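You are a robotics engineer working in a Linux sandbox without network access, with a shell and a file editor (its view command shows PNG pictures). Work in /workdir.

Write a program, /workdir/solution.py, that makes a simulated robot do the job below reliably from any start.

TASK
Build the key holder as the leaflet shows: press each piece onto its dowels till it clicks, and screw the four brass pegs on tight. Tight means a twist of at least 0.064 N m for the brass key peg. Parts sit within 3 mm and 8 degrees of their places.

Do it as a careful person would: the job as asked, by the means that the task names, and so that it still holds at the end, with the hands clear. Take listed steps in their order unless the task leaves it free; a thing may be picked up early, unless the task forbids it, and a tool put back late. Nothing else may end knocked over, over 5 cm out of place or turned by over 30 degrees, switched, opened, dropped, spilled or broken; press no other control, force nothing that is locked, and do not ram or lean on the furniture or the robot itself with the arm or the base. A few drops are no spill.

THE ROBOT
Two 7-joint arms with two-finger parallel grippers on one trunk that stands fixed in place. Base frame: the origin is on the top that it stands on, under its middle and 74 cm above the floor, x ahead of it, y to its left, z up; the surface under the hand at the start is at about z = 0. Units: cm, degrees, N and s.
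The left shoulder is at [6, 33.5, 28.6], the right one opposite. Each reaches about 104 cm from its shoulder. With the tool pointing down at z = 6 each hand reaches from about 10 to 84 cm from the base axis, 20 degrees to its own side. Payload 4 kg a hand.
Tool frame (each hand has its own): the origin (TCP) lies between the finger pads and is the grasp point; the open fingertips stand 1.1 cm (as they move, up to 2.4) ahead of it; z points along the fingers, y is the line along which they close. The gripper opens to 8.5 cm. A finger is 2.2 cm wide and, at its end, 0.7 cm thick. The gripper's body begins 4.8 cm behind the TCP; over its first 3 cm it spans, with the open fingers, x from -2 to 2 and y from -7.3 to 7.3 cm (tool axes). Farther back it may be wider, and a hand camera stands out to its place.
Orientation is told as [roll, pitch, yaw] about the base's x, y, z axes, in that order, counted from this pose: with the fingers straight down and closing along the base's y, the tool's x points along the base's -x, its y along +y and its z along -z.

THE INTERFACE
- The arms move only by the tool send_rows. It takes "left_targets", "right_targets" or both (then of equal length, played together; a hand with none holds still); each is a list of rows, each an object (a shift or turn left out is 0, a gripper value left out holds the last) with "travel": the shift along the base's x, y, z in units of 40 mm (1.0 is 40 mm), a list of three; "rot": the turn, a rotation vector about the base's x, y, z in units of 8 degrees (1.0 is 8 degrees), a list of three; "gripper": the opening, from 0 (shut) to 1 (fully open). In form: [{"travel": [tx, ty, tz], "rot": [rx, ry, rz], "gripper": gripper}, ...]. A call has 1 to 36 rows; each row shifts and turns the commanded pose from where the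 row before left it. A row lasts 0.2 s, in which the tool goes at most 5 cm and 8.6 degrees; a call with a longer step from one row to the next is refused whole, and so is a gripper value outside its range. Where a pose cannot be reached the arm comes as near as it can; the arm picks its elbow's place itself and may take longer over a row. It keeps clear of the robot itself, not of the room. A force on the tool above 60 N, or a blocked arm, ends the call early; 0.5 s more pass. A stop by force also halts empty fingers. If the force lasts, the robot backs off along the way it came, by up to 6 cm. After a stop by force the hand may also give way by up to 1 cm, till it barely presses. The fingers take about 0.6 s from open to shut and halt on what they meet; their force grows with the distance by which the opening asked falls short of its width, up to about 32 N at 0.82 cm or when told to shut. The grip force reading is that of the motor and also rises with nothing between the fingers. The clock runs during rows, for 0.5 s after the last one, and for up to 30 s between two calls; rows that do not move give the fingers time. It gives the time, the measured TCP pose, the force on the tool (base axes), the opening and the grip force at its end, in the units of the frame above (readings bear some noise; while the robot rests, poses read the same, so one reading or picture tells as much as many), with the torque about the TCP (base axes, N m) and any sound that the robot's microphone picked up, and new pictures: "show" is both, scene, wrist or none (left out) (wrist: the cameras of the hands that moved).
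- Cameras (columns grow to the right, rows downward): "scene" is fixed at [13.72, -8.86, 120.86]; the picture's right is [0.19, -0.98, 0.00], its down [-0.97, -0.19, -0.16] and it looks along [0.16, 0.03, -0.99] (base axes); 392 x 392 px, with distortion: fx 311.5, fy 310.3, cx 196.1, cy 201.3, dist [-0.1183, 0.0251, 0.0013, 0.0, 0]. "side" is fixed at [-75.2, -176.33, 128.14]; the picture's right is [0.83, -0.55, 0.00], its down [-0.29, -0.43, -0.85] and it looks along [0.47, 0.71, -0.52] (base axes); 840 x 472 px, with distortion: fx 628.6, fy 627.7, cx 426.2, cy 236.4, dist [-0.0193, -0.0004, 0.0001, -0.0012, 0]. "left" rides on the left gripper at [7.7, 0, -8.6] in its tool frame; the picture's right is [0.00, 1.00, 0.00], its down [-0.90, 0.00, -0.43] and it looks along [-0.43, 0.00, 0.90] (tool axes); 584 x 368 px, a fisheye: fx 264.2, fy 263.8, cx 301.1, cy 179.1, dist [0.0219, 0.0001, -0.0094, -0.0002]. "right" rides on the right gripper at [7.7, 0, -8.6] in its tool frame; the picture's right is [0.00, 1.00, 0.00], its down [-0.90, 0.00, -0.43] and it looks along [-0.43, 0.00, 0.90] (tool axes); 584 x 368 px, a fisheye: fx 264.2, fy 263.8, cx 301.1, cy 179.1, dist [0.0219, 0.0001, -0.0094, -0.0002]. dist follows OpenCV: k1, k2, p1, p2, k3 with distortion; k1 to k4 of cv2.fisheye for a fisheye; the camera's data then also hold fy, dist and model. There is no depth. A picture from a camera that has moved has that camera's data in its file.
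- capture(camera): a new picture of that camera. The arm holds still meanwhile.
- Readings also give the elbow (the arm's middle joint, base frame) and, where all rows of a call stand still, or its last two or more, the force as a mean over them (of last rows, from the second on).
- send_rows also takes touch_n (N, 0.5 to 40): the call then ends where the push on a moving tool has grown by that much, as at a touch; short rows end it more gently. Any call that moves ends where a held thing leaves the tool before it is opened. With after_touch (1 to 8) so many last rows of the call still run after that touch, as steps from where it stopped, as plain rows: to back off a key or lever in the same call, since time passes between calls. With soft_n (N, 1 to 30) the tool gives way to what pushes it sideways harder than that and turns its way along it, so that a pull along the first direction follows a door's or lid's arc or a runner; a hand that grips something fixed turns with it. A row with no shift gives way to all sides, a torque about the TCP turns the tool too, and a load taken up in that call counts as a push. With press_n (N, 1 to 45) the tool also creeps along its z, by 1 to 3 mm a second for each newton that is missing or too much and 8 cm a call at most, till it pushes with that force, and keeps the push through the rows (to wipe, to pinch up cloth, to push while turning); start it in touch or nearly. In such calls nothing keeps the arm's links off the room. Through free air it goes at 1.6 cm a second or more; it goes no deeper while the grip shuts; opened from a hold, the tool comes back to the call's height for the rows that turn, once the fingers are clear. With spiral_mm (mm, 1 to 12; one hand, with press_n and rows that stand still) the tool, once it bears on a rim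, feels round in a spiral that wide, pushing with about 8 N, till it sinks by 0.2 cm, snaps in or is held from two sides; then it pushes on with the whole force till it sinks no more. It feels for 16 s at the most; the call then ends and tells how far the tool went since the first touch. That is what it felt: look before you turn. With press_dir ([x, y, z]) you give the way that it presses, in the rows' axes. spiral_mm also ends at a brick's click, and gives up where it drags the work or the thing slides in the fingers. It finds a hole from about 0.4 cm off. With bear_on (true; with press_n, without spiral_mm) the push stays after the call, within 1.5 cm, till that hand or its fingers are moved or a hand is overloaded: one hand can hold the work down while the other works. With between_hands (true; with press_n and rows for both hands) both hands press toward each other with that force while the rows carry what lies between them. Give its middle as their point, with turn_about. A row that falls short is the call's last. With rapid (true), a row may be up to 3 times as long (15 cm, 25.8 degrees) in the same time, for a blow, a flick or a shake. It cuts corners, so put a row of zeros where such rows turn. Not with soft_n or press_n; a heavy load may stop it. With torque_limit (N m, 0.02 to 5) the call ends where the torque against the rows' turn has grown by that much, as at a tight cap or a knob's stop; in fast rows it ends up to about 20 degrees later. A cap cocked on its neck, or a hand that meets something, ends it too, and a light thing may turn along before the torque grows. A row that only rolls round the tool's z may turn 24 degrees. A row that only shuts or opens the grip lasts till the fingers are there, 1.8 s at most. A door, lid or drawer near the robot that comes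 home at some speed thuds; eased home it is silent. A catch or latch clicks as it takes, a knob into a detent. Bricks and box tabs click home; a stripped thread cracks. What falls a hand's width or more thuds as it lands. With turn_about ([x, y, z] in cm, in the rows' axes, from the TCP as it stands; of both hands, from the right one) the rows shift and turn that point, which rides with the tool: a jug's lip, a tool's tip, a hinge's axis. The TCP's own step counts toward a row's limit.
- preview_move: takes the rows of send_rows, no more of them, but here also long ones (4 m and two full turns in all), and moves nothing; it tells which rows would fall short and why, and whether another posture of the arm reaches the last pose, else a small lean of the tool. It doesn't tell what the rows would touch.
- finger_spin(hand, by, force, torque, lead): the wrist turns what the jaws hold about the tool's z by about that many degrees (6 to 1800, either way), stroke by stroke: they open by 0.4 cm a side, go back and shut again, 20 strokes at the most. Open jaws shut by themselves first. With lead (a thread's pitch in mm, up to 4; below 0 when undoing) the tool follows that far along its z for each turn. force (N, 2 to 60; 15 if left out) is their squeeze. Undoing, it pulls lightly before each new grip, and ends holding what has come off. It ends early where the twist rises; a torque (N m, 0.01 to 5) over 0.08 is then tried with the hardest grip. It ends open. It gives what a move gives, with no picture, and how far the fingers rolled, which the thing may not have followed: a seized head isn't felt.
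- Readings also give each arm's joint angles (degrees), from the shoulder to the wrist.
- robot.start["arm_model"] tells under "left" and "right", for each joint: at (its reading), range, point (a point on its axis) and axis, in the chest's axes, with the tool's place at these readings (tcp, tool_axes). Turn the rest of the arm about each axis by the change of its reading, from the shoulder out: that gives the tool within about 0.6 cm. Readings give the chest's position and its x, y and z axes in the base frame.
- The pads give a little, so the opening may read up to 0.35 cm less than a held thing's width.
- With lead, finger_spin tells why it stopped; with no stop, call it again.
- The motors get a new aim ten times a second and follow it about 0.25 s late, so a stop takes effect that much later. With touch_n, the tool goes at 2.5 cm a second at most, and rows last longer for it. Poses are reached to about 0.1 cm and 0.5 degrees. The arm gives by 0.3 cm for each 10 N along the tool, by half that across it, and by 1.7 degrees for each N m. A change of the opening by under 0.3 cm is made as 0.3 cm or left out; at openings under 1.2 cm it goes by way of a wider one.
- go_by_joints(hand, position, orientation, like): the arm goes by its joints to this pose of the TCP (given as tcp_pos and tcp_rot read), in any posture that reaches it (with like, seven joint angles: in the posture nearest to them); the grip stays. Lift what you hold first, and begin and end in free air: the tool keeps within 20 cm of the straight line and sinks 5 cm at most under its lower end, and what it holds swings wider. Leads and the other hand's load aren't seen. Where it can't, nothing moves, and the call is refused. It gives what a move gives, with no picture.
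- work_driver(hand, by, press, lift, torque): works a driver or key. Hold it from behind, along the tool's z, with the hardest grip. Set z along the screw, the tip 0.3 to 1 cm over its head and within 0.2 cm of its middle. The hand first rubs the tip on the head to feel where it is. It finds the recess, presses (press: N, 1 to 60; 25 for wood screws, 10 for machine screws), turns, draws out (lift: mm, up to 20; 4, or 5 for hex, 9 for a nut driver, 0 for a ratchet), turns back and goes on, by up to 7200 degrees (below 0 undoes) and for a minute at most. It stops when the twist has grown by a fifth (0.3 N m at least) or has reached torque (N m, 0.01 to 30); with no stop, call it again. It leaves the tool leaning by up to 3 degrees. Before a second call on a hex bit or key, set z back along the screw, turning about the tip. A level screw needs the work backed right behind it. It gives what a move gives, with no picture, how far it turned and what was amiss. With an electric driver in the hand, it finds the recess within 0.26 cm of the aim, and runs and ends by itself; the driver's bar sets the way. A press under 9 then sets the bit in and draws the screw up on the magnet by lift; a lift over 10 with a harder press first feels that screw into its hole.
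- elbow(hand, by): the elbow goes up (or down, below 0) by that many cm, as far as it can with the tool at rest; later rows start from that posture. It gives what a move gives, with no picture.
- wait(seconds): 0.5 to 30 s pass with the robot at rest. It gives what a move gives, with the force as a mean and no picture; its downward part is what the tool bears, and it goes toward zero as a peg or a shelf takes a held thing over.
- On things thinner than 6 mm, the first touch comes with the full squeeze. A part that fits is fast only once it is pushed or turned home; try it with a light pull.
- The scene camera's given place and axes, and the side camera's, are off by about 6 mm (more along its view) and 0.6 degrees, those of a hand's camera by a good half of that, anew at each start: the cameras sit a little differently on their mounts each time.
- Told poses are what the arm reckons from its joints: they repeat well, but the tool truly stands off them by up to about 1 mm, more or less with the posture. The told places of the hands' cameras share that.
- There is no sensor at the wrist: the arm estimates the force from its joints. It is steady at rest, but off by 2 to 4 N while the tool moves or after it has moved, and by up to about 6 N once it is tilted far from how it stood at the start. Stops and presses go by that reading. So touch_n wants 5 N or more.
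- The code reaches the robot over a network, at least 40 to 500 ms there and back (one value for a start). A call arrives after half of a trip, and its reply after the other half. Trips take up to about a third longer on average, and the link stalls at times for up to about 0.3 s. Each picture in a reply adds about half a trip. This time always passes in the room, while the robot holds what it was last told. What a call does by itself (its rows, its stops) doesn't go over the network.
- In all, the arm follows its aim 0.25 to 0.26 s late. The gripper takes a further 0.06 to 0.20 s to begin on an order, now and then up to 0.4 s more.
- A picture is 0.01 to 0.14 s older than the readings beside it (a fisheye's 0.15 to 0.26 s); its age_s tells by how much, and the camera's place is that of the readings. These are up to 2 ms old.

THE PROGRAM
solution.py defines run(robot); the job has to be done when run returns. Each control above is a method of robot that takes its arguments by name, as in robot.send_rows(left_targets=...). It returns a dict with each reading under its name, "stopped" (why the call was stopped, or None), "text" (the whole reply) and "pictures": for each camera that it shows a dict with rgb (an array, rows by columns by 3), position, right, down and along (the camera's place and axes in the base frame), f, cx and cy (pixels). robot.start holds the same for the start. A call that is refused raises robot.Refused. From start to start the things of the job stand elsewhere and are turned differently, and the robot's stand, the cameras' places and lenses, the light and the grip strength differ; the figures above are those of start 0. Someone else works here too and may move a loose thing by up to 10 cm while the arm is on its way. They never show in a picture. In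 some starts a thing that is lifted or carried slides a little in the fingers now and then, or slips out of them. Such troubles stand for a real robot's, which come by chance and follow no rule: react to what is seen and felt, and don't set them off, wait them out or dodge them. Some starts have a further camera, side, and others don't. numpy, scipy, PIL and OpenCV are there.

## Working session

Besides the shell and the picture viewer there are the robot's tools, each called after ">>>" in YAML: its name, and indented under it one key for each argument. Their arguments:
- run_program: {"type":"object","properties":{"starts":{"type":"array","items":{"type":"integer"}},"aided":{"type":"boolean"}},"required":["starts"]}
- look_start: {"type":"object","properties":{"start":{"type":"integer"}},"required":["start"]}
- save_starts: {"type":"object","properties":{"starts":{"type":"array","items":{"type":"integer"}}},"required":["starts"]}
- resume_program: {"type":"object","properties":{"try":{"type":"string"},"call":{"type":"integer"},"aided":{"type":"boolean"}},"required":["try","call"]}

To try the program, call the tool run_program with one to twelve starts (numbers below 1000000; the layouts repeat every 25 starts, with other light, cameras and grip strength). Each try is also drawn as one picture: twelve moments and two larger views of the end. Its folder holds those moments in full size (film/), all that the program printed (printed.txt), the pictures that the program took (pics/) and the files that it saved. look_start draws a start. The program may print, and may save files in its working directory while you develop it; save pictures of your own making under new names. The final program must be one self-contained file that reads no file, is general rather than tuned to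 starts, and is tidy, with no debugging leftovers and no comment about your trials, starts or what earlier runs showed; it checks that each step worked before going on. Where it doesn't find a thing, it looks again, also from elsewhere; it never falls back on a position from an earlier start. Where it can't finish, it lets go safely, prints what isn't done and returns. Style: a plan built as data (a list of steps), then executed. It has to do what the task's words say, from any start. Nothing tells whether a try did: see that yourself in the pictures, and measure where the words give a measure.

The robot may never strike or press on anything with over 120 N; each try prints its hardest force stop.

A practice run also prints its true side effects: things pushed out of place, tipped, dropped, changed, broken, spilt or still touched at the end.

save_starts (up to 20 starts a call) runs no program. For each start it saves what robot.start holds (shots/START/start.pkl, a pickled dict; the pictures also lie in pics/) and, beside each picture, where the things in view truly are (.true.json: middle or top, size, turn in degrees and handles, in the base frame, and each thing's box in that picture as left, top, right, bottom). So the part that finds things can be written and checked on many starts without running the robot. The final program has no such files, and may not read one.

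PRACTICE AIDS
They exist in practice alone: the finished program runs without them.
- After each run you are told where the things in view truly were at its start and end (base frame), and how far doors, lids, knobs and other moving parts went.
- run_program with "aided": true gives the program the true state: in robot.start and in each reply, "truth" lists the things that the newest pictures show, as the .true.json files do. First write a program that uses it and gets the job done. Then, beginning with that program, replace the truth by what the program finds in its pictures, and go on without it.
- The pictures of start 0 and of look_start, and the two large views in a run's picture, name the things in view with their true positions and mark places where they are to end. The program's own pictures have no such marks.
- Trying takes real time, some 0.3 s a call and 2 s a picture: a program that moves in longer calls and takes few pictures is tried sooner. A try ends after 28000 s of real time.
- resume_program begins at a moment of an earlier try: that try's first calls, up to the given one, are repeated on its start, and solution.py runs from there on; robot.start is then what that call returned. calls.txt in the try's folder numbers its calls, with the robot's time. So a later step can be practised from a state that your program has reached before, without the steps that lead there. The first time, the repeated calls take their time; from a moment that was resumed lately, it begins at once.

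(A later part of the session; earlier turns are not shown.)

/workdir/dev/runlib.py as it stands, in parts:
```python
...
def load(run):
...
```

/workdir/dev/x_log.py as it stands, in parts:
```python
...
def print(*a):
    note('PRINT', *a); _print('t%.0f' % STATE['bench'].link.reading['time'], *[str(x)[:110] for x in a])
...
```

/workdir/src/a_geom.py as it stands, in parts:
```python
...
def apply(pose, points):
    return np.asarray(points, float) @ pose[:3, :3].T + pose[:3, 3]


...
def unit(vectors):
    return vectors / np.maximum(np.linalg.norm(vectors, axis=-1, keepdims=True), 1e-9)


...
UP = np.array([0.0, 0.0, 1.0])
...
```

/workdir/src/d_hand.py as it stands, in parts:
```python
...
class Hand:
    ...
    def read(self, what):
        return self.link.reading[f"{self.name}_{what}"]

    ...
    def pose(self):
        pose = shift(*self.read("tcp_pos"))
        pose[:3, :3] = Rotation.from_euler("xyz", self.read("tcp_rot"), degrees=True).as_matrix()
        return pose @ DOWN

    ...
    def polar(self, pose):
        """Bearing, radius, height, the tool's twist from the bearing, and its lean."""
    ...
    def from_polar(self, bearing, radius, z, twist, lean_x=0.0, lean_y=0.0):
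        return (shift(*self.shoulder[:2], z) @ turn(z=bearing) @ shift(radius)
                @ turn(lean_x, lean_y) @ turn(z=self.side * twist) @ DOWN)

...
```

```bash
cd /workdir; cat src/i_fit.py src/j_run.py dev/x_log.py dev/lib.py dev/runlib.py dev/t47.py dev/t32.py; cat dev/build.sh
```

```text
# ---------------------------------------------------------------------------------------------
# Fitting a part
# ---------------------------------------------------------------------------------------------

def find_seat(bench, hand, view, seat):
    """Where the picture shows a seat, going by the board, its pins and the fitted parts."""
    bodies = [(solid, inverse(seat) @ bench.board @ pose) for solid, pose in bench.landmarks()]
    blockers = [(part.kind.solid, part.pose) for part in bench.parts if part.pose[2, 3] > BOARD_TOP + 0.5]
    fit = refine(view, bodies, hand.board @ inverse(bench.board) @ seat, (0.15, 0.15, 0.04, 0.3, 0.3, 0.4),
                 blockers=blockers, windows=(4, 3, 2, 1.5, 1, 0.8))
    if fit.support < 0.35:
        raise Setback("the board is not to be made out")
    return fit.pose


def line_up(bench, hand, seat):
    """The tool's pose that puts the held part on its seat, from a picture of both."""
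    view, part, axes = bench.look(hand), hand.holding, hand.pose[:3, :3]
    steady = refine(view, [(part.kind.solid, np.eye(4))], part.pose, (0.2, 0.12, 0, 0, 0, 1), axes, windows=(4, 3, 2.5, 2, 1.5, 1, 0.8))
    free = refit(view, part, axes)
    slid = free.support > steady.support + 0.15
    part.pose = free.pose if slid else steady.pose
    hand.held = inverse(hand.pose) @ part.pose
    if slid or steady.support < 0.3:
        raise Setback(f"the {part.kind.name} does not sit in the fingers as it was taken")
    return find_seat(bench, hand, view, seat) @ inverse(hand.held)


def lower(bench, hand, seat):
    """Lines the held part up and lowers it till it bears; gives the tool's height at the seat."""
    solid = hand.holding.kind.solid
    beside = [part.corners[:, 2].max() for part in bench.parts
              if part.step and clearance(apply(seat, solid.skin), [Hull(part.corners)]) < 0.5]
    above = shift(z=max([BOARD_TOP + DOWEL_HEIGHT, *beside]) - BOARD_TOP + 0.4)
    pose = above @ hand.board @ inverse(bench.board) @ seat @ inverse(hand.held)
    if not alike(hand.pose, pose):
        bench.go(hand, hand.over(pose))
    if hand.move(shift(z=0.6) @ pose, 1.0, touch_n=8)["stopped"]:
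        raise Setback("the way down to the board is not free")
    hand.move(pose, 0.5, touch_n=8, rest=2)
    for _ in range(3):
        goal = line_up(bench, hand, seat)
        miss = difference(above @ goal, hand.pose)
        hand.settle(above @ goal)
        if np.linalg.norm(miss[:3]) < 0.4 and np.linalg.norm(miss[3:]) < 2:
            break
    close = shift(z=DOWEL_HEIGHT + 0.2) @ goal
    if not hand.move(close, 0.4, touch_n=6)["stopped"]:
        hand.settle(close)
        hand.move(shift(z=-0.2) @ goal, 0.1, touch_n=6)
    return goal[2, 3]


def engage(bench, hand, seat, force):
    """Feels for the pins with the held part; says whether it has gone onto them."""
    level, clicks = lower(bench, hand, seat), bench.link.clicks
    for _ in range(3):
        outcome = hand.play([{}] * 4, press_n=force, spiral_mm=2.5)["stopped"] or ""
        found = "sank" in outcome
        if bench.link.clicks > clicks or found and hand.pose[2, 3] < level + DOWEL_HEIGHT - 0.1:
            return True
        if not found:
            break
    hand.rise()
    return False


def push_home(bench, hand, step):
    """Presses on the part's top with the shut fingers, till it clicks."""
    clicks = bench.link.clicks
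    hand.grip(0)
    for x, y in dict.fromkeys([(0, 0), *step.kind.holes]):
        pose = hand.pose
        pose[:3, 3] = apply(hand.board @ step.seat, (x, y, step.kind.height / 2 + fingertip(0)))
        hand.move(hand.over(pose))
        hand.move(shift(z=1.4) @ pose, 1.0, touch_n=8)
        hand.move(shift(z=-0.3) @ pose, 0.2, touch_n=6)
        hand.play([{}] * 8, press_n=32)
        hand.rise()
        if bench.link.clicks > clicks:
            return


def press_on(bench, move, step):
    """Presses the held piece onto its dowels; says whether it has clicked."""
    hand, clicks = move.hand, bench.link.clicks
    if not any(engage(bench, hand, seat, 14) for seat in (move.target, spun(move.target, -move.swing))):
        raise Setback(f"the {step.kind.name} does not find its dowels")
    if bench.link.clicks == clicks:
        hand.play([{}] * 6, press_n=20)
    hand.release(SLACK)
    hand.rise()
    if bench.link.clicks == clicks:
        push_home(bench, hand, step)
    return bench.link.clicks > clicks


def screw_on(bench, move, step):
    """Screws the held peg onto its stud; says whether it has come tight."""
    hand = move.hand
    if not any(engage(bench, hand, move.target, 8) for _ in range(2)):
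        raise Setback("the peg does not find its stud")
    start, rolled = hand.pose, 0
    start[:2, 3] = hand.holding.pose[:2, 3]
    hand.holding = None
    while rolled < 1800:
        reply = bench.link.call("finger_spin", hand=hand.name, by=move.swing, force=20, torque=0.12, lead=1.0)
        rolled += reply["fingers rolled"]
        if reply["stopped"]:
            break
        hand.move(shift(z=-rolled / 3600) @ start, swing=8.5)
    hand.rise()
    return "twist" in (reply["stopped"] or "")


def shows_seated(bench, hand, view, step):
    """Whether the picture shows the step's part on its seat."""
    seat = find_seat(bench, hand, view, bench.board @ step.seat)
    blockers = [(part.kind.solid, part.pose) for part in bench.parts if part.step and part.step is not step]
    fit = refine(view, [(step.kind.solid, np.eye(4))], seat, (0.2, 0.2, 0.3, 0, 0, 3), blockers=blockers)
    return fit.support > 0.4 and np.abs(difference(fit.pose, seat) / (0.3, 0.3, 0.3, 8, 8, 8)).max() < 1


# ---------------------------------------------------------------------------------------------
# Carrying out the plan
# ---------------------------------------------------------------------------------------------

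def advance(bench, step):
    """Makes one move with a part for this step; says whether the part is now fitted."""
    part, move = approach(bench, step)
    poses = [pose @ move.grip for pose in (part.pose, move.target) if pose is not None]
    try:
        take(part, move)
        if move.aim == "hand over":
            hand_over(bench, part, step, move.hand)
        elif move.aim == "set down":
            set_down(bench, move.hand, move.target)
        else:
            fast = (screw_on if step.kind is PEG else press_on)(bench, move, step)
            part.pose, part.step = bench.board @ step.seat, step
            if not shows_seated(bench, move.hand, bench.look(move.hand), step) or not fast:
                print(f"The {step.kind.name} may not be home ({fast}).")
    except Setback:
        bench.shunned += [(move.hand, pose) for pose in poses]
        raise
    return part.step is not None


def recover(bench, step):
    """Leaves both hands empty and clear of the work."""
    for hand in bench.hands:
        if hand.holding and hand.width < 0.5:
            bench.parts.remove(hand.holding)
            bench.doubted.append(hand.holding)
            hand.release(3)
        hand.rise()
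        if hand.holding:
            put_away(bench, hand, step)


def carry_out(bench, step):
    bench.shunned.clear()
    for _ in range(14):
        try:
            recover(bench, step)
            if advance(bench, step):
                return
        except Setback as setback:
            print(f"Trying again, as {setback}.")
    raise Impasse(f"the {step.kind.name} could not be fitted")


def run(robot):
    bench = Bench(robot)
    try:
        get_bearings(bench)
        survey(bench)
        for step in PLAN:
            carry_out(bench, step)
    except Impasse as impasse:
        print(f"Stopping, as {impasse}.")
    for hand in bench.parking:
        bench.travel(hand, bench.parking[hand])


import pickle, time, os
np.set_printoptions(precision=2, suppress=True, linewidth=170)
LOG = []; CALLS = []; TAG = ['']; NOTES = []; STATE = {}
_call = Link.call
def _snap():
    b = STATE.get('bench')
    if b is None or b.board is None: return None
    return dict(board=b.board.copy(), parts=[(p.kind.name, p.pose.copy(), PLAN.index(p.step) if p.step else None) for p in b.parts],
                hands=[(h.mount, b.parts.index(h.holding) if h.holding in b.parts else None, h.held) for h in b.hands])
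def _logged(self, control, **a):
    r = _call(self, control, **a)
    CALLS.append((TAG[0], control, a, {k: v for k, v in r.items() if k not in ('pictures', 'truth')}))
    if control == 'capture':
        LOG.append((TAG[0], r['pictures'][a['camera']], {**{k: v for k, v in self.reading.items() if k != 'pictures'}, 'truth': r.get('truth'), 'camera': a['camera'], 'state': _snap(), 'call': len(CALLS)}))
    if control == 'preview_move' and 'every row is in reach' not in r['text']: note('PREVIEW', r['text'][:200].replace('\n', ' '))
    if r.get('heard'): note('HEARD', r['heard'])
    return r
Link.call = _logged
def note(*a):
    b = STATE.get('bench')
    NOTES.append('%4.0f c%d p%d ' % (b.link.reading['time'] if b else 0, len(CALLS), len(LOG)) + ' '.join(str(x) for x in a))
_print = print
def print(*a):
    note('PRINT', *a); _print('t%.0f' % STATE['bench'].link.reading['time'], *[str(x)[:110] for x in a])
def save():
    pickle.dump(LOG, open('log.pkl', 'wb')); pickle.dump(CALLS, open('calls.pkl', 'wb')); open('notes.txt', 'w').write('\n'.join(NOTES) + '\n')
    b = STATE['bench']
    if b.parking: pickle.dump(dict(board=b.board, table=b.table, walls=[w.corners for w in b.walls], boards=[h.board for h in b.hands], mounts=[h.mount for h in b.hands], furniture={k: h.corners for k, h in b.furniture.items()}, parking=[b.parking.get(h) for h in b.hands]), open('bench.pkl', 'wb'))
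_init = Bench.__init__
def _binit(self, robot):
    _init(self, robot); STATE['bench'] = self
Bench.__init__ = _binit
def hook(name, before=None, after=None):
    f = globals()[name]
    def g(*a, **k):
        old = TAG[0]; TAG[0] = name
        pre = before(*a, **k) if before else None
        try: r = f(*a, **k)
        finally: TAG[0] = old
        if after: after(r, pre, *a, **k)
        return r
    globals()[name] = g
def _desc(part, m):
    a = m.hand.polar(part.pose @ m.grip); s = '%s %s %s at %s r%.0f t%.0f l%.0f w%.2f' % (part.kind.name, m.aim, m.hand.name, part.pose[:3, 3], a[1], a[3], np.linalg.norm(a[4:]), m.width)
    if m.target is not None: s += ' -> %s t%.0f' % (m.target[:3, 3], m.hand.polar(m.target @ m.grip)[3])
    return s + ' c%.1f' % m.cost
hook('get_bearings', after=lambda r, p, b: note('board', b.board[:2, 3], heading(b.board[:3, 0]), b.table, [difference(h.mount, np.eye(4)) for h in b.hands]))
hook('survey', after=lambda r, p, b: note('survey', len(b.parts), [k for k in b.furniture], ['%s %.2f' % (x.kind.name[:4], x.score) for x in b.parts if x.score < 0.6]))
hook('search', before=lambda b, k: note('search', k.name))
hook('sight', before=lambda b, h, p: p.pose, after=lambda r, p0, b, h, p: note('  sight', p.kind.name, r, (p.pose - p0)[:3, 3]))
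hook('take', before=lambda p, m: note('take', _desc(p, m)), after=lambda r, p0, p, m: note('  grip w%.2f F%.0f' % (m.hand.width, m.hand.read('gripper_force'))))
hook('set_down', after=lambda r, p0, b, h, t: note('  set down'))
hook('hand_over')
hook('shows_holes', after=lambda r, p0, v, p: note('  holes', r))
hook('line_up', before=lambda b, h, s: (h.held, h.pose), after=lambda r, p0, b, h, s: note('  line_up held', difference(h.held, p0[0]), 'miss', np.r_[p0[1][:3, :3].T @ difference(r, p0[1])[:3], p0[1][:3, :3].T @ difference(r, p0[1])[3:]]))
hook('lower', after=lambda r, p0, b, h, s: note('  lower h%.2f' % (h.pose[2, 3] - r), 'F', h.read('force')))
hook('engage', after=lambda r, p0, b, h, s, f: note('  engage', r))
hook('push_home', before=lambda *a: note('  push_home'))
hook('screw_on', before=lambda *a: len(CALLS), after=lambda r, p0, b, m, s: note('  screwed', r, sum(c[3].get('fingers rolled', 0) for c in CALLS[p0:]), [c[3]['stopped'][:30] for c in CALLS[p0:] if c[1] == 'finger_spin' and c[3]['stopped']]))
hook('shows_seated', after=lambda r, p0, b, h, v, s: note('  seated', r, FITS[-1]))
FITS = []
_refine = refine
def refine(view, bodies, pose, *a, **k):
    f = _refine(view, bodies, pose, *a, **k)
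    if TAG[0] in ('line_up', 'shows_seated', 'hand_over'): FITS.append('%.2f/%.2f %s' % (f.support, f.seen, difference(f.pose, pose)))
    return f
_line_up = line_up
def line_up(b, h, s):
    n = len(FITS)
    try: return _line_up(b, h, s)
    finally: note('    fits', [x[:9] for x in FITS[n:]])
_play = Hand.play
def _lplay(self, rows, **o):
    p0 = self.pose; r = _play(self, rows, **o)
    if 'press_n' in o: note('  press', o, 'went', p0[:3, :3].T @ difference(self.pose, p0)[:3], '%.2f' % difference(self.pose, p0)[5], 'F', self.read('force'), (r['stopped'] or '')[28:130].split('; the comm')[0].replace('it sank and bears again, or is held from two sides', 'SANK'))
    return r
Hand.play = _lplay
_run = run
def run(robot):
    try: _run(robot)
    finally: save()
import glob,pickle,json,time,sys,os
for _f in sorted(glob.glob('/workdir/src/[a-y]*.py')):
    exec(compile(open(_f).read(),_f,'exec'))
from mont import mont
np.set_printoptions(precision=3,suppress=True,linewidth=170)
def toolpose(r,h):
    T=np.eye(4); T[:3,:3]=Rotation.from_euler('xyz',r[h+'_tcp_rot'],degrees=True).as_matrix(); T=T@DOWN; T[:3,3]=r[h+'_tcp_pos']; return T
def oldview(l,mount=np.eye(4)):
    d,r=l[1],l[2]
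    h=min(('left','right'),key=lambda h:np.linalg.norm(np.array(r[h+'_tcp_pos'])-d['position']))
    v=View(d,mount); v.hand=h; v.rgb=d['rgb']; v.tool=toolpose(r,h); v.width=r[h+'_width']
    for c in gripper_pieces(v.width): v.cover(apply(v.tool,c),2)
    return v
def overlay(v,bodies,sc=3,crop=None,blockers=(),col=(0,255,0),im=None,showmask=False):
    base=np.clip(v.image,0,255).astype(np.uint8) if im is None else None
    if im is None:
        if showmask:
            base=base.copy(); e=cv2.morphologyEx(v.free,cv2.MORPH_GRADIENT,np.ones((2,2)))>0; base[e]=(255,0,255)
        im=cv2.resize(base,None,fx=sc,fy=sc,interpolation=cv2.INTER_CUBIC)
    if bodies:
        P=visible_edges(v,bodies,blockers)[0]; uv=v.project(P)
        for (x,y),ok in zip(uv,v.shows(uv)):
            cv2.circle(im,(int(((x+.5)*sc-.5)*16),int(((y+.5)*sc-.5)*16)),14,col if ok else (255,0,0),-1,cv2.LINE_AA,4)
    if crop is not None:
        c=v.project(np.array(crop[0],float)); r=crop[1]
        im=cv2.getRectSubPix(im,(int(2*r*sc),int(2*r*sc)),(float(c[0]*sc),float(c[1]*sc)))
    return im
from lib import *
KINDS=list({s.kind.name:s.kind for s in PLAN}.values())
def kind_of(t):
    n=t['name']
    return [k for k in KINDS if k.name.split()[-1]==n.split()[-1]][0]
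def true_pose(t):
    k=kind_of(t); x,y,z=t['centre']; P=shift(x,y,0)@turn(z=t['yaw'])
    if k is PEG and z<1.3: return P@shift(z=0.95)@turn(y=-88)
    if k in (LEDGE,SHELF,ROOF) and z<0.9: return P@shift(z=0.7)@turn(x=90)
    return P@shift(z=k.height/2+(1.2 if z>k.height/2+0.6 else 0))@turn(z=13.5 if k is ROOF else 0)
class Replay:
    class Refused(Exception): pass
    def __init__(s,n): s.start=pickle.load(open(f'../shots/{n%25}/start.pkl','rb'))
    def capture(s,camera): return {'pictures':{camera:s.pic}}
def load(run):
    L=pickle.load(open(f'../runs/{run}/log.pkl','rb')); r=Replay(int(run.split('start')[1])); b=Bench(r)
    if os.path.exists(f'../runs/{run}/bench.pkl'):
        d=pickle.load(open(f'../runs/{run}/bench.pkl','rb')); b.board=d['board']; b.table=d['table']; b.furniture={k:Hull(c) for k,c in d['furniture'].items()}
        for h,m,p in zip(b.hands,d['mounts'],d['parking']): h.mount=m; b.parking[h]=p; h.board=b.board
        b.walls=[Hull(c) for c in d.get('walls',[])]
    def view(i):
        l=L[i]; r.pic=l[1]; b.link.reading=l[2]; h={x.name:x for x in b.hands}.get(l[2]['camera']); v=b.look(h); v.hand=h; v.tag=l[0]; v.truth=l[2].get('truth'); return v
    return b,L,view
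def all_truth(L,sel=None):
    th={}
    for l in L:
        for t in l[2].get('truth') or []: th[(t['name'],tuple(t['centre']))]=t
    return list(th.values())
def table_mask(b,v):
    for n,h in b.furniture.items(): 
        if n!='board': v.cover(h.corners)
    xy=apply(inverse(b.board),v.on_level(v.pixels,0))[...,:2]
    m=(v.free>0)&((xy>b.table[0]+1)&(xy<b.table[1]-1)).all(axis=2)&(np.linalg.norm(v.on_level(v.pixels,0)-v.eye,axis=2)<52)
    m=m.astype(np.uint8); v.cover(b.furniture['board'].corners,0,m); return m
KIND={k.name:k for k in KINDS}
def load2(run):
    b,L,view0=load(run)
    def view(i):
        st=L[i][2]['state']
        if st:
            b.parts=[Part(KIND[n],P,1.0,PLAN[k] if k is not None else None) for n,P,k in st['parts']]
            for h,(m,hi,held) in zip(b.hands,st['hands']): h.holding=b.parts[hi] if hi is not None else None; h.held=held
        return view0(i)
    return b,L,view
from runlib import *
SW=np.radians(np.arange(-90,91,3))[:,None]
def joints(h,pose,elb=None):
    reach=apply(pose,(0,0,-h.WRIST))-h.shoulder; span=np.linalg.norm(reach)
    ahead=(span**2+h.UPPER_ARM**2-h.FOREARM**2)/(2*span); aside=unit(np.cross(UP,reach)); above=np.cross(reach/span,aside)
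    E=ahead*reach/span+math.sqrt(max(0,h.UPPER_ARM**2-ahead**2))*(np.cos(SW)*above+np.sin(SW)*aside)
    up,fo=unit(E),unit(reach-E); t=pose[:3,2]
    h0,h1,h2=unit(np.cross(UP,up)),unit(np.cross(up,fo)),unit(np.cross(fo,t))
    ch=[(np.array([0,1.,0]),h0),(UP,up),(h0,h1),(up,fo),(h1,h2),(fo,t),(h2,-pose[:3,1])]
    return E+h.shoulder,np.degrees(np.arccos(np.clip([(a*b).sum(axis=-1) for a,b in ch],-1,1)))
D=[]
for run in ('013_start4','013_start1','012_start1','013_start2'):
    C=pickle.load(open(f'../runs/{run}/calls.pkl','rb')); b,L,view=load(run)
    for h in b.hands:
        last=None
        for c in C[6:]:
            r=c[3]
            if 'left_tcp_pos' not in r or c[0]=='screw_on': continue
            b.link.reading=r; q=np.array(h.read('joint angles'))
            if last is not None and np.abs(q-last).max()<10: continue
            last=q; E,J=joints(h,h.pose); k=np.linalg.norm(E-h.read('elbow'),axis=1).argmin()
            if q[5]>0 and abs(q[4])<120: D.append((J,k,q,E,np.array(h.read('elbow')),h.elbow_at(h.pose),np.linalg.norm(h.polar(h.pose)[4:])))
print(len(D),'formula err',np.percentile([np.abs(J[:,k]-np.abs(q)) for J,k,q,*_ in D],90,axis=0))
for w in ([1,1,1,1,1,1,1],[1,2,1,1,1,2.2,1],[1,0,1,0,1,0,1],[.5,2,1,1,1,2,1],[.3,2,1,1,1,2,1],[0,1,1,1,1,1,1],[.5,1,1,1,1,1,.5],[.5,1,1,1,.5,1,1]):
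    w=np.array(w)[:,None]; e=np.array([np.linalg.norm(E[(w*J**2).sum(axis=0).argmin()]-el) for J,k,q,E,el,*_ in D]); print(w.ravel(),np.percentile(e,[50,90,100]))
print('old',np.percentile([np.linalg.norm(o-el) for J,k,q,E,el,o,l in D if o is not None],[50,90,100]))
for J,k,q,E,el,o,l in D:
    if l>40: j=(np.array([.5,2,1,1,1,2,1])[:,None]*J**2).sum(axis=0).argmin(); print(q.round(),J[:,j].round(),el.round(),E[j].round())
from runlib import *
import t9
def bench_of(s):
    r=Replay(s); b=Bench(r); b.board=t9.board_of(s); b.table=(np.array([-67,-34]),np.array([67,52]))
    V=[]
    for c,h in (('scene',None),('left',b.hands[0]),('right',b.hands[1])): r.pic=r.start['pictures'][c]; V.append(b.look(h))
    note_surroundings(b,V); b.table=(np.array([-67,-34]),np.array([67,52]))
    outline = np.r_[BOARD.outline, along_outline(BOARD.outline, 1.8, 5)]
    b.furniture["board"] = Hull(apply(b.board, np.r_[raised(outline), raised(outline, BOARD_TOP)]))
    b.furniture['mug']=Hull(apply(b.board,drum(6,0,10,-52,43.5)))
    b.parts=[Part(kind_of(t),true_pose(t)) for t in t9.truth(s)]
    return b
def desc(m,p):
    a=m.hand.polar(p.pose@m.grip); s='%s%s(r%.0f t%.0f l%.0f'%(m.aim[0].upper(),m.hand.name[0],a[1],a[3],np.linalg.norm(a[4:]))
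    if m.target is not None: c=m.hand.polar(m.target@m.grip); s+='>t%.0f'%c[3]
    if m.aim=='fit': s+=' low%.2f x%.1f'%(m.grip[2,3]+p.kind.height/2-fingertip(m.width),m.grip[0,3])+(' sw%d'%m.swing if p.kind is PEG else '')
    if m.aim=='set down': s+=' @%.0f,%.0f'%tuple(m.target[:2,3])
    return s+' c%.0f)'%m.cost
if __name__=='__main__':
  for s in map(int,sys.argv[1:]):
    b=bench_of(s); print('layout',s)
    for step in PLAN:
        t0=time.time(); part=[p for p in b.parts if p.kind is step.kind and not p.step][0]; out=[]
        for _ in range(5):
            pl=Planner(b,part,step); m=next(pl.moves(),None)
            if m is None: out.append('!!!NONE at %s'%part.pose[:2,3]); break
            out.append(desc(m,part))
            if m.aim=='hand over':
                pose,g=next(pl.showings(m.hand,m.grip)); m=next(pl.settings(Move(b.other(m.hand),g,1.4,3,0),np.eye(4)),None)
                if m is None: out.append('!!!NOSET'); break
            part.pose=m.target
            if m.aim=='fit': break
        part.pose=b.board@step.seat; part.step=step
        if os.environ.get('ALL') or len(out)>1+(step.kind in (PEG,SHELF)) or 'NO' in out[-1] or m.cost>4 or time.time()-t0>4: print('  %-10s %4.1fs'%(step.kind.name,time.time()-t0),' '.join(out),flush=True)
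#!/bin/bash
# usage: build.sh files...  -> solution.py
cat "$@" > /workdir/solution.py && python -m py_compile /workdir/solution.py && wc -l /workdir/solution.py
```

```bash
cd /workdir/dev; cat > t50.py <<'EOF'
from runlib import *
SW=np.radians(np.arange(-90,91,3))[:,None]
def joints(h,pose):
    reach=apply(pose,(0,0,-h.WRIST))-h.shoulder; span=np.linalg.norm(reach)
    ahead=(span**2+h.UPPER_ARM**2-h.FOREARM**2)/(2*span); aside=unit(np.cross(UP,reach)); above=np.cross(reach/span,aside)
    E=ahead*reach/span+math.sqrt(max(0,h.UPPER_ARM**2-ahead**2))*(np.cos(SW)*above+np.sin(SW)*aside)
    up,fo=unit(E),unit(reach-E); t=pose[:3,2]
    h0,h1,h2=unit(np.cross(UP,up)),unit(np.cross(up,fo)),unit(np.cross(fo,t))
    ch=[(np.array([0,1.,0]),h0),(UP,up),(h0,h1),(up,fo),(h1,h2),(fo,t),(h2,-pose[:3,1])]
    return E+h.shoulder,np.degrees(np.arccos(np.clip([(a*b).sum(axis=-1) for a,b in ch],-1,1)))
for run in ('013_start4','013_start1','012_start1'):
    C=pickle.load(open(f'../runs/{run}/calls.pkl','rb')); b,L,view=load(run)
    for h in b.hands:
        last=None; n=0
        for c in C[6:]:
            r=c[3]
            if 'left_tcp_pos' not in r or c[0]=='screw_on': continue
            b.link.reading=r; q=np.array(h.read('joint angles'))
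            if last is not None and np.abs(q-last).max()<25: continue
            last=q; E,J=joints(h,h.pose); k=(J**2).sum(axis=0).argmin()
            if (q[5]<30 or J[5,k]<30 or abs(q[4])>80) and n<5: n+=1; print(run[-6:],h.name[0],h.polar(h.pose).round().astype(int),q.round().astype(int),J[:,k].round().astype(int),'q6@0',round(J[5,30]))
h=b.hands[0]
for r in (24,26,28,30,34,40,50,60,68):
    print(r,[tuple(int(x) for x in (lambda J:J[[4,5],(J**2).sum(axis=0).argmin()])(joints(h,h.from_polar(-20,r,3,t))[1])) for t in (30,90,180,270,330)])
EOF
python t50.py
```

```text
start4 l [ 22  33   8 217   0   0] [ -1  26  28 127 -23  32 -13] [ 12  25  14 126  11  30  26] q6@0 29
start4 l [ 49  36   3 169   0   0] [-36  36  17 124 -26  23  37] [ 49  35   0 124   0  21  11] q6@0 21
start4 l [-41  29   9 221   0   0] [ 52  21  15 133 -12  27 -27] [ 41  21   0 132   1  26  40] q6@0 26
start4 l [-41  29   9 221   0   0] [ 50  21  13 132 -11  27 -29] [ 41  21   0 132   1  27  40] q6@0 27
start4 l [  1  37   5 162   0   0] [  3  33   5 120  -6  28  24] [  5  33   5 120   6  28  12] q6@0 28
start4 r [  5  43  10 215 -39 -55] [  93   91   73  142   20  -23 -119] [ 95 100  78 141 141  28  39] q6@0 74
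start4 r [ 11  38  10 228 -50 -45] [ 104   80   63  138   45    4 -150] [104  85  65 136  40   4  66] q6@0 67
start4 r [-14  45   9 345   5 -19] [  3  30  29 124 -68  22 -97] [  5  30  18 123  60  17 104] q6@0 11
start4 r [-15  45   3 345   5 -19] [ -5  38  19 126 -96  18 -68] [ 16  38   5 125  99  10  63] q6@0 7
start4 r [ -2  49  10 207 -31 -61] [ 28  57   2 139 -51 -77 -15] [ 51  64  32 139 138  56 144] q6@0 78
start1 l [-55  82  10 173  -9 -67] [ 36  66 -27  86   7 -33  22] [ 16  93  81  87 159  40  78] q6@0 38
start1 r [ -6  30   9 152   0   0] [-28  25 -28 131  24  29   3] [ 12  22   8 132   6  26  22] q6@0 26
start1 r [-27  46  10 221 -44 -52] [ 55  82  66 134 -10 -11 -87] [ 59  99  80 132 121  22  18] q6@0 70
start1 r [ -4  47  10 238 -57 -36] [  74   78   65  117    9   21 -109] [ 77  87  72 115  21  22  82] q6@0 69
start1 r [ 66  39   6 126  17 -13] [ 19  43 -45 126  38  15  31] [ 20  41  44 127  30  14  38] q6@0 23
start1 r [ 68  40   5 248   7  -7] [ 58  33  -5 122 -15  20 -48] [ 58  33   5 122  14  20  49] q6@0 21
24 [(62, 13), (44, 8), (0, 6), (44, 8), (55, 10)]
26 [(58, 17), (44, 12), (0, 9), (33, 10), (52, 14)]
28 [(51, 19), (36, 14), (0, 11), (36, 14), (51, 19)]
30 [(50, 23), (39, 18), (0, 14), (31, 17), (45, 20)]
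34 [(47, 28), (31, 23), (0, 19), (24, 21), (42, 26)]
40 [(39, 34), (29, 30), (6, 27), (24, 29), (34, 32)]
50 [(34, 45), (22, 42), (4, 39), (18, 41), (30, 44)]
60 [(28, 57), (18, 55), (3, 53), (14, 54), (25, 56)]
68 [(22, 70), (12, 69), (3, 69), (9, 69), (19, 70)]
```

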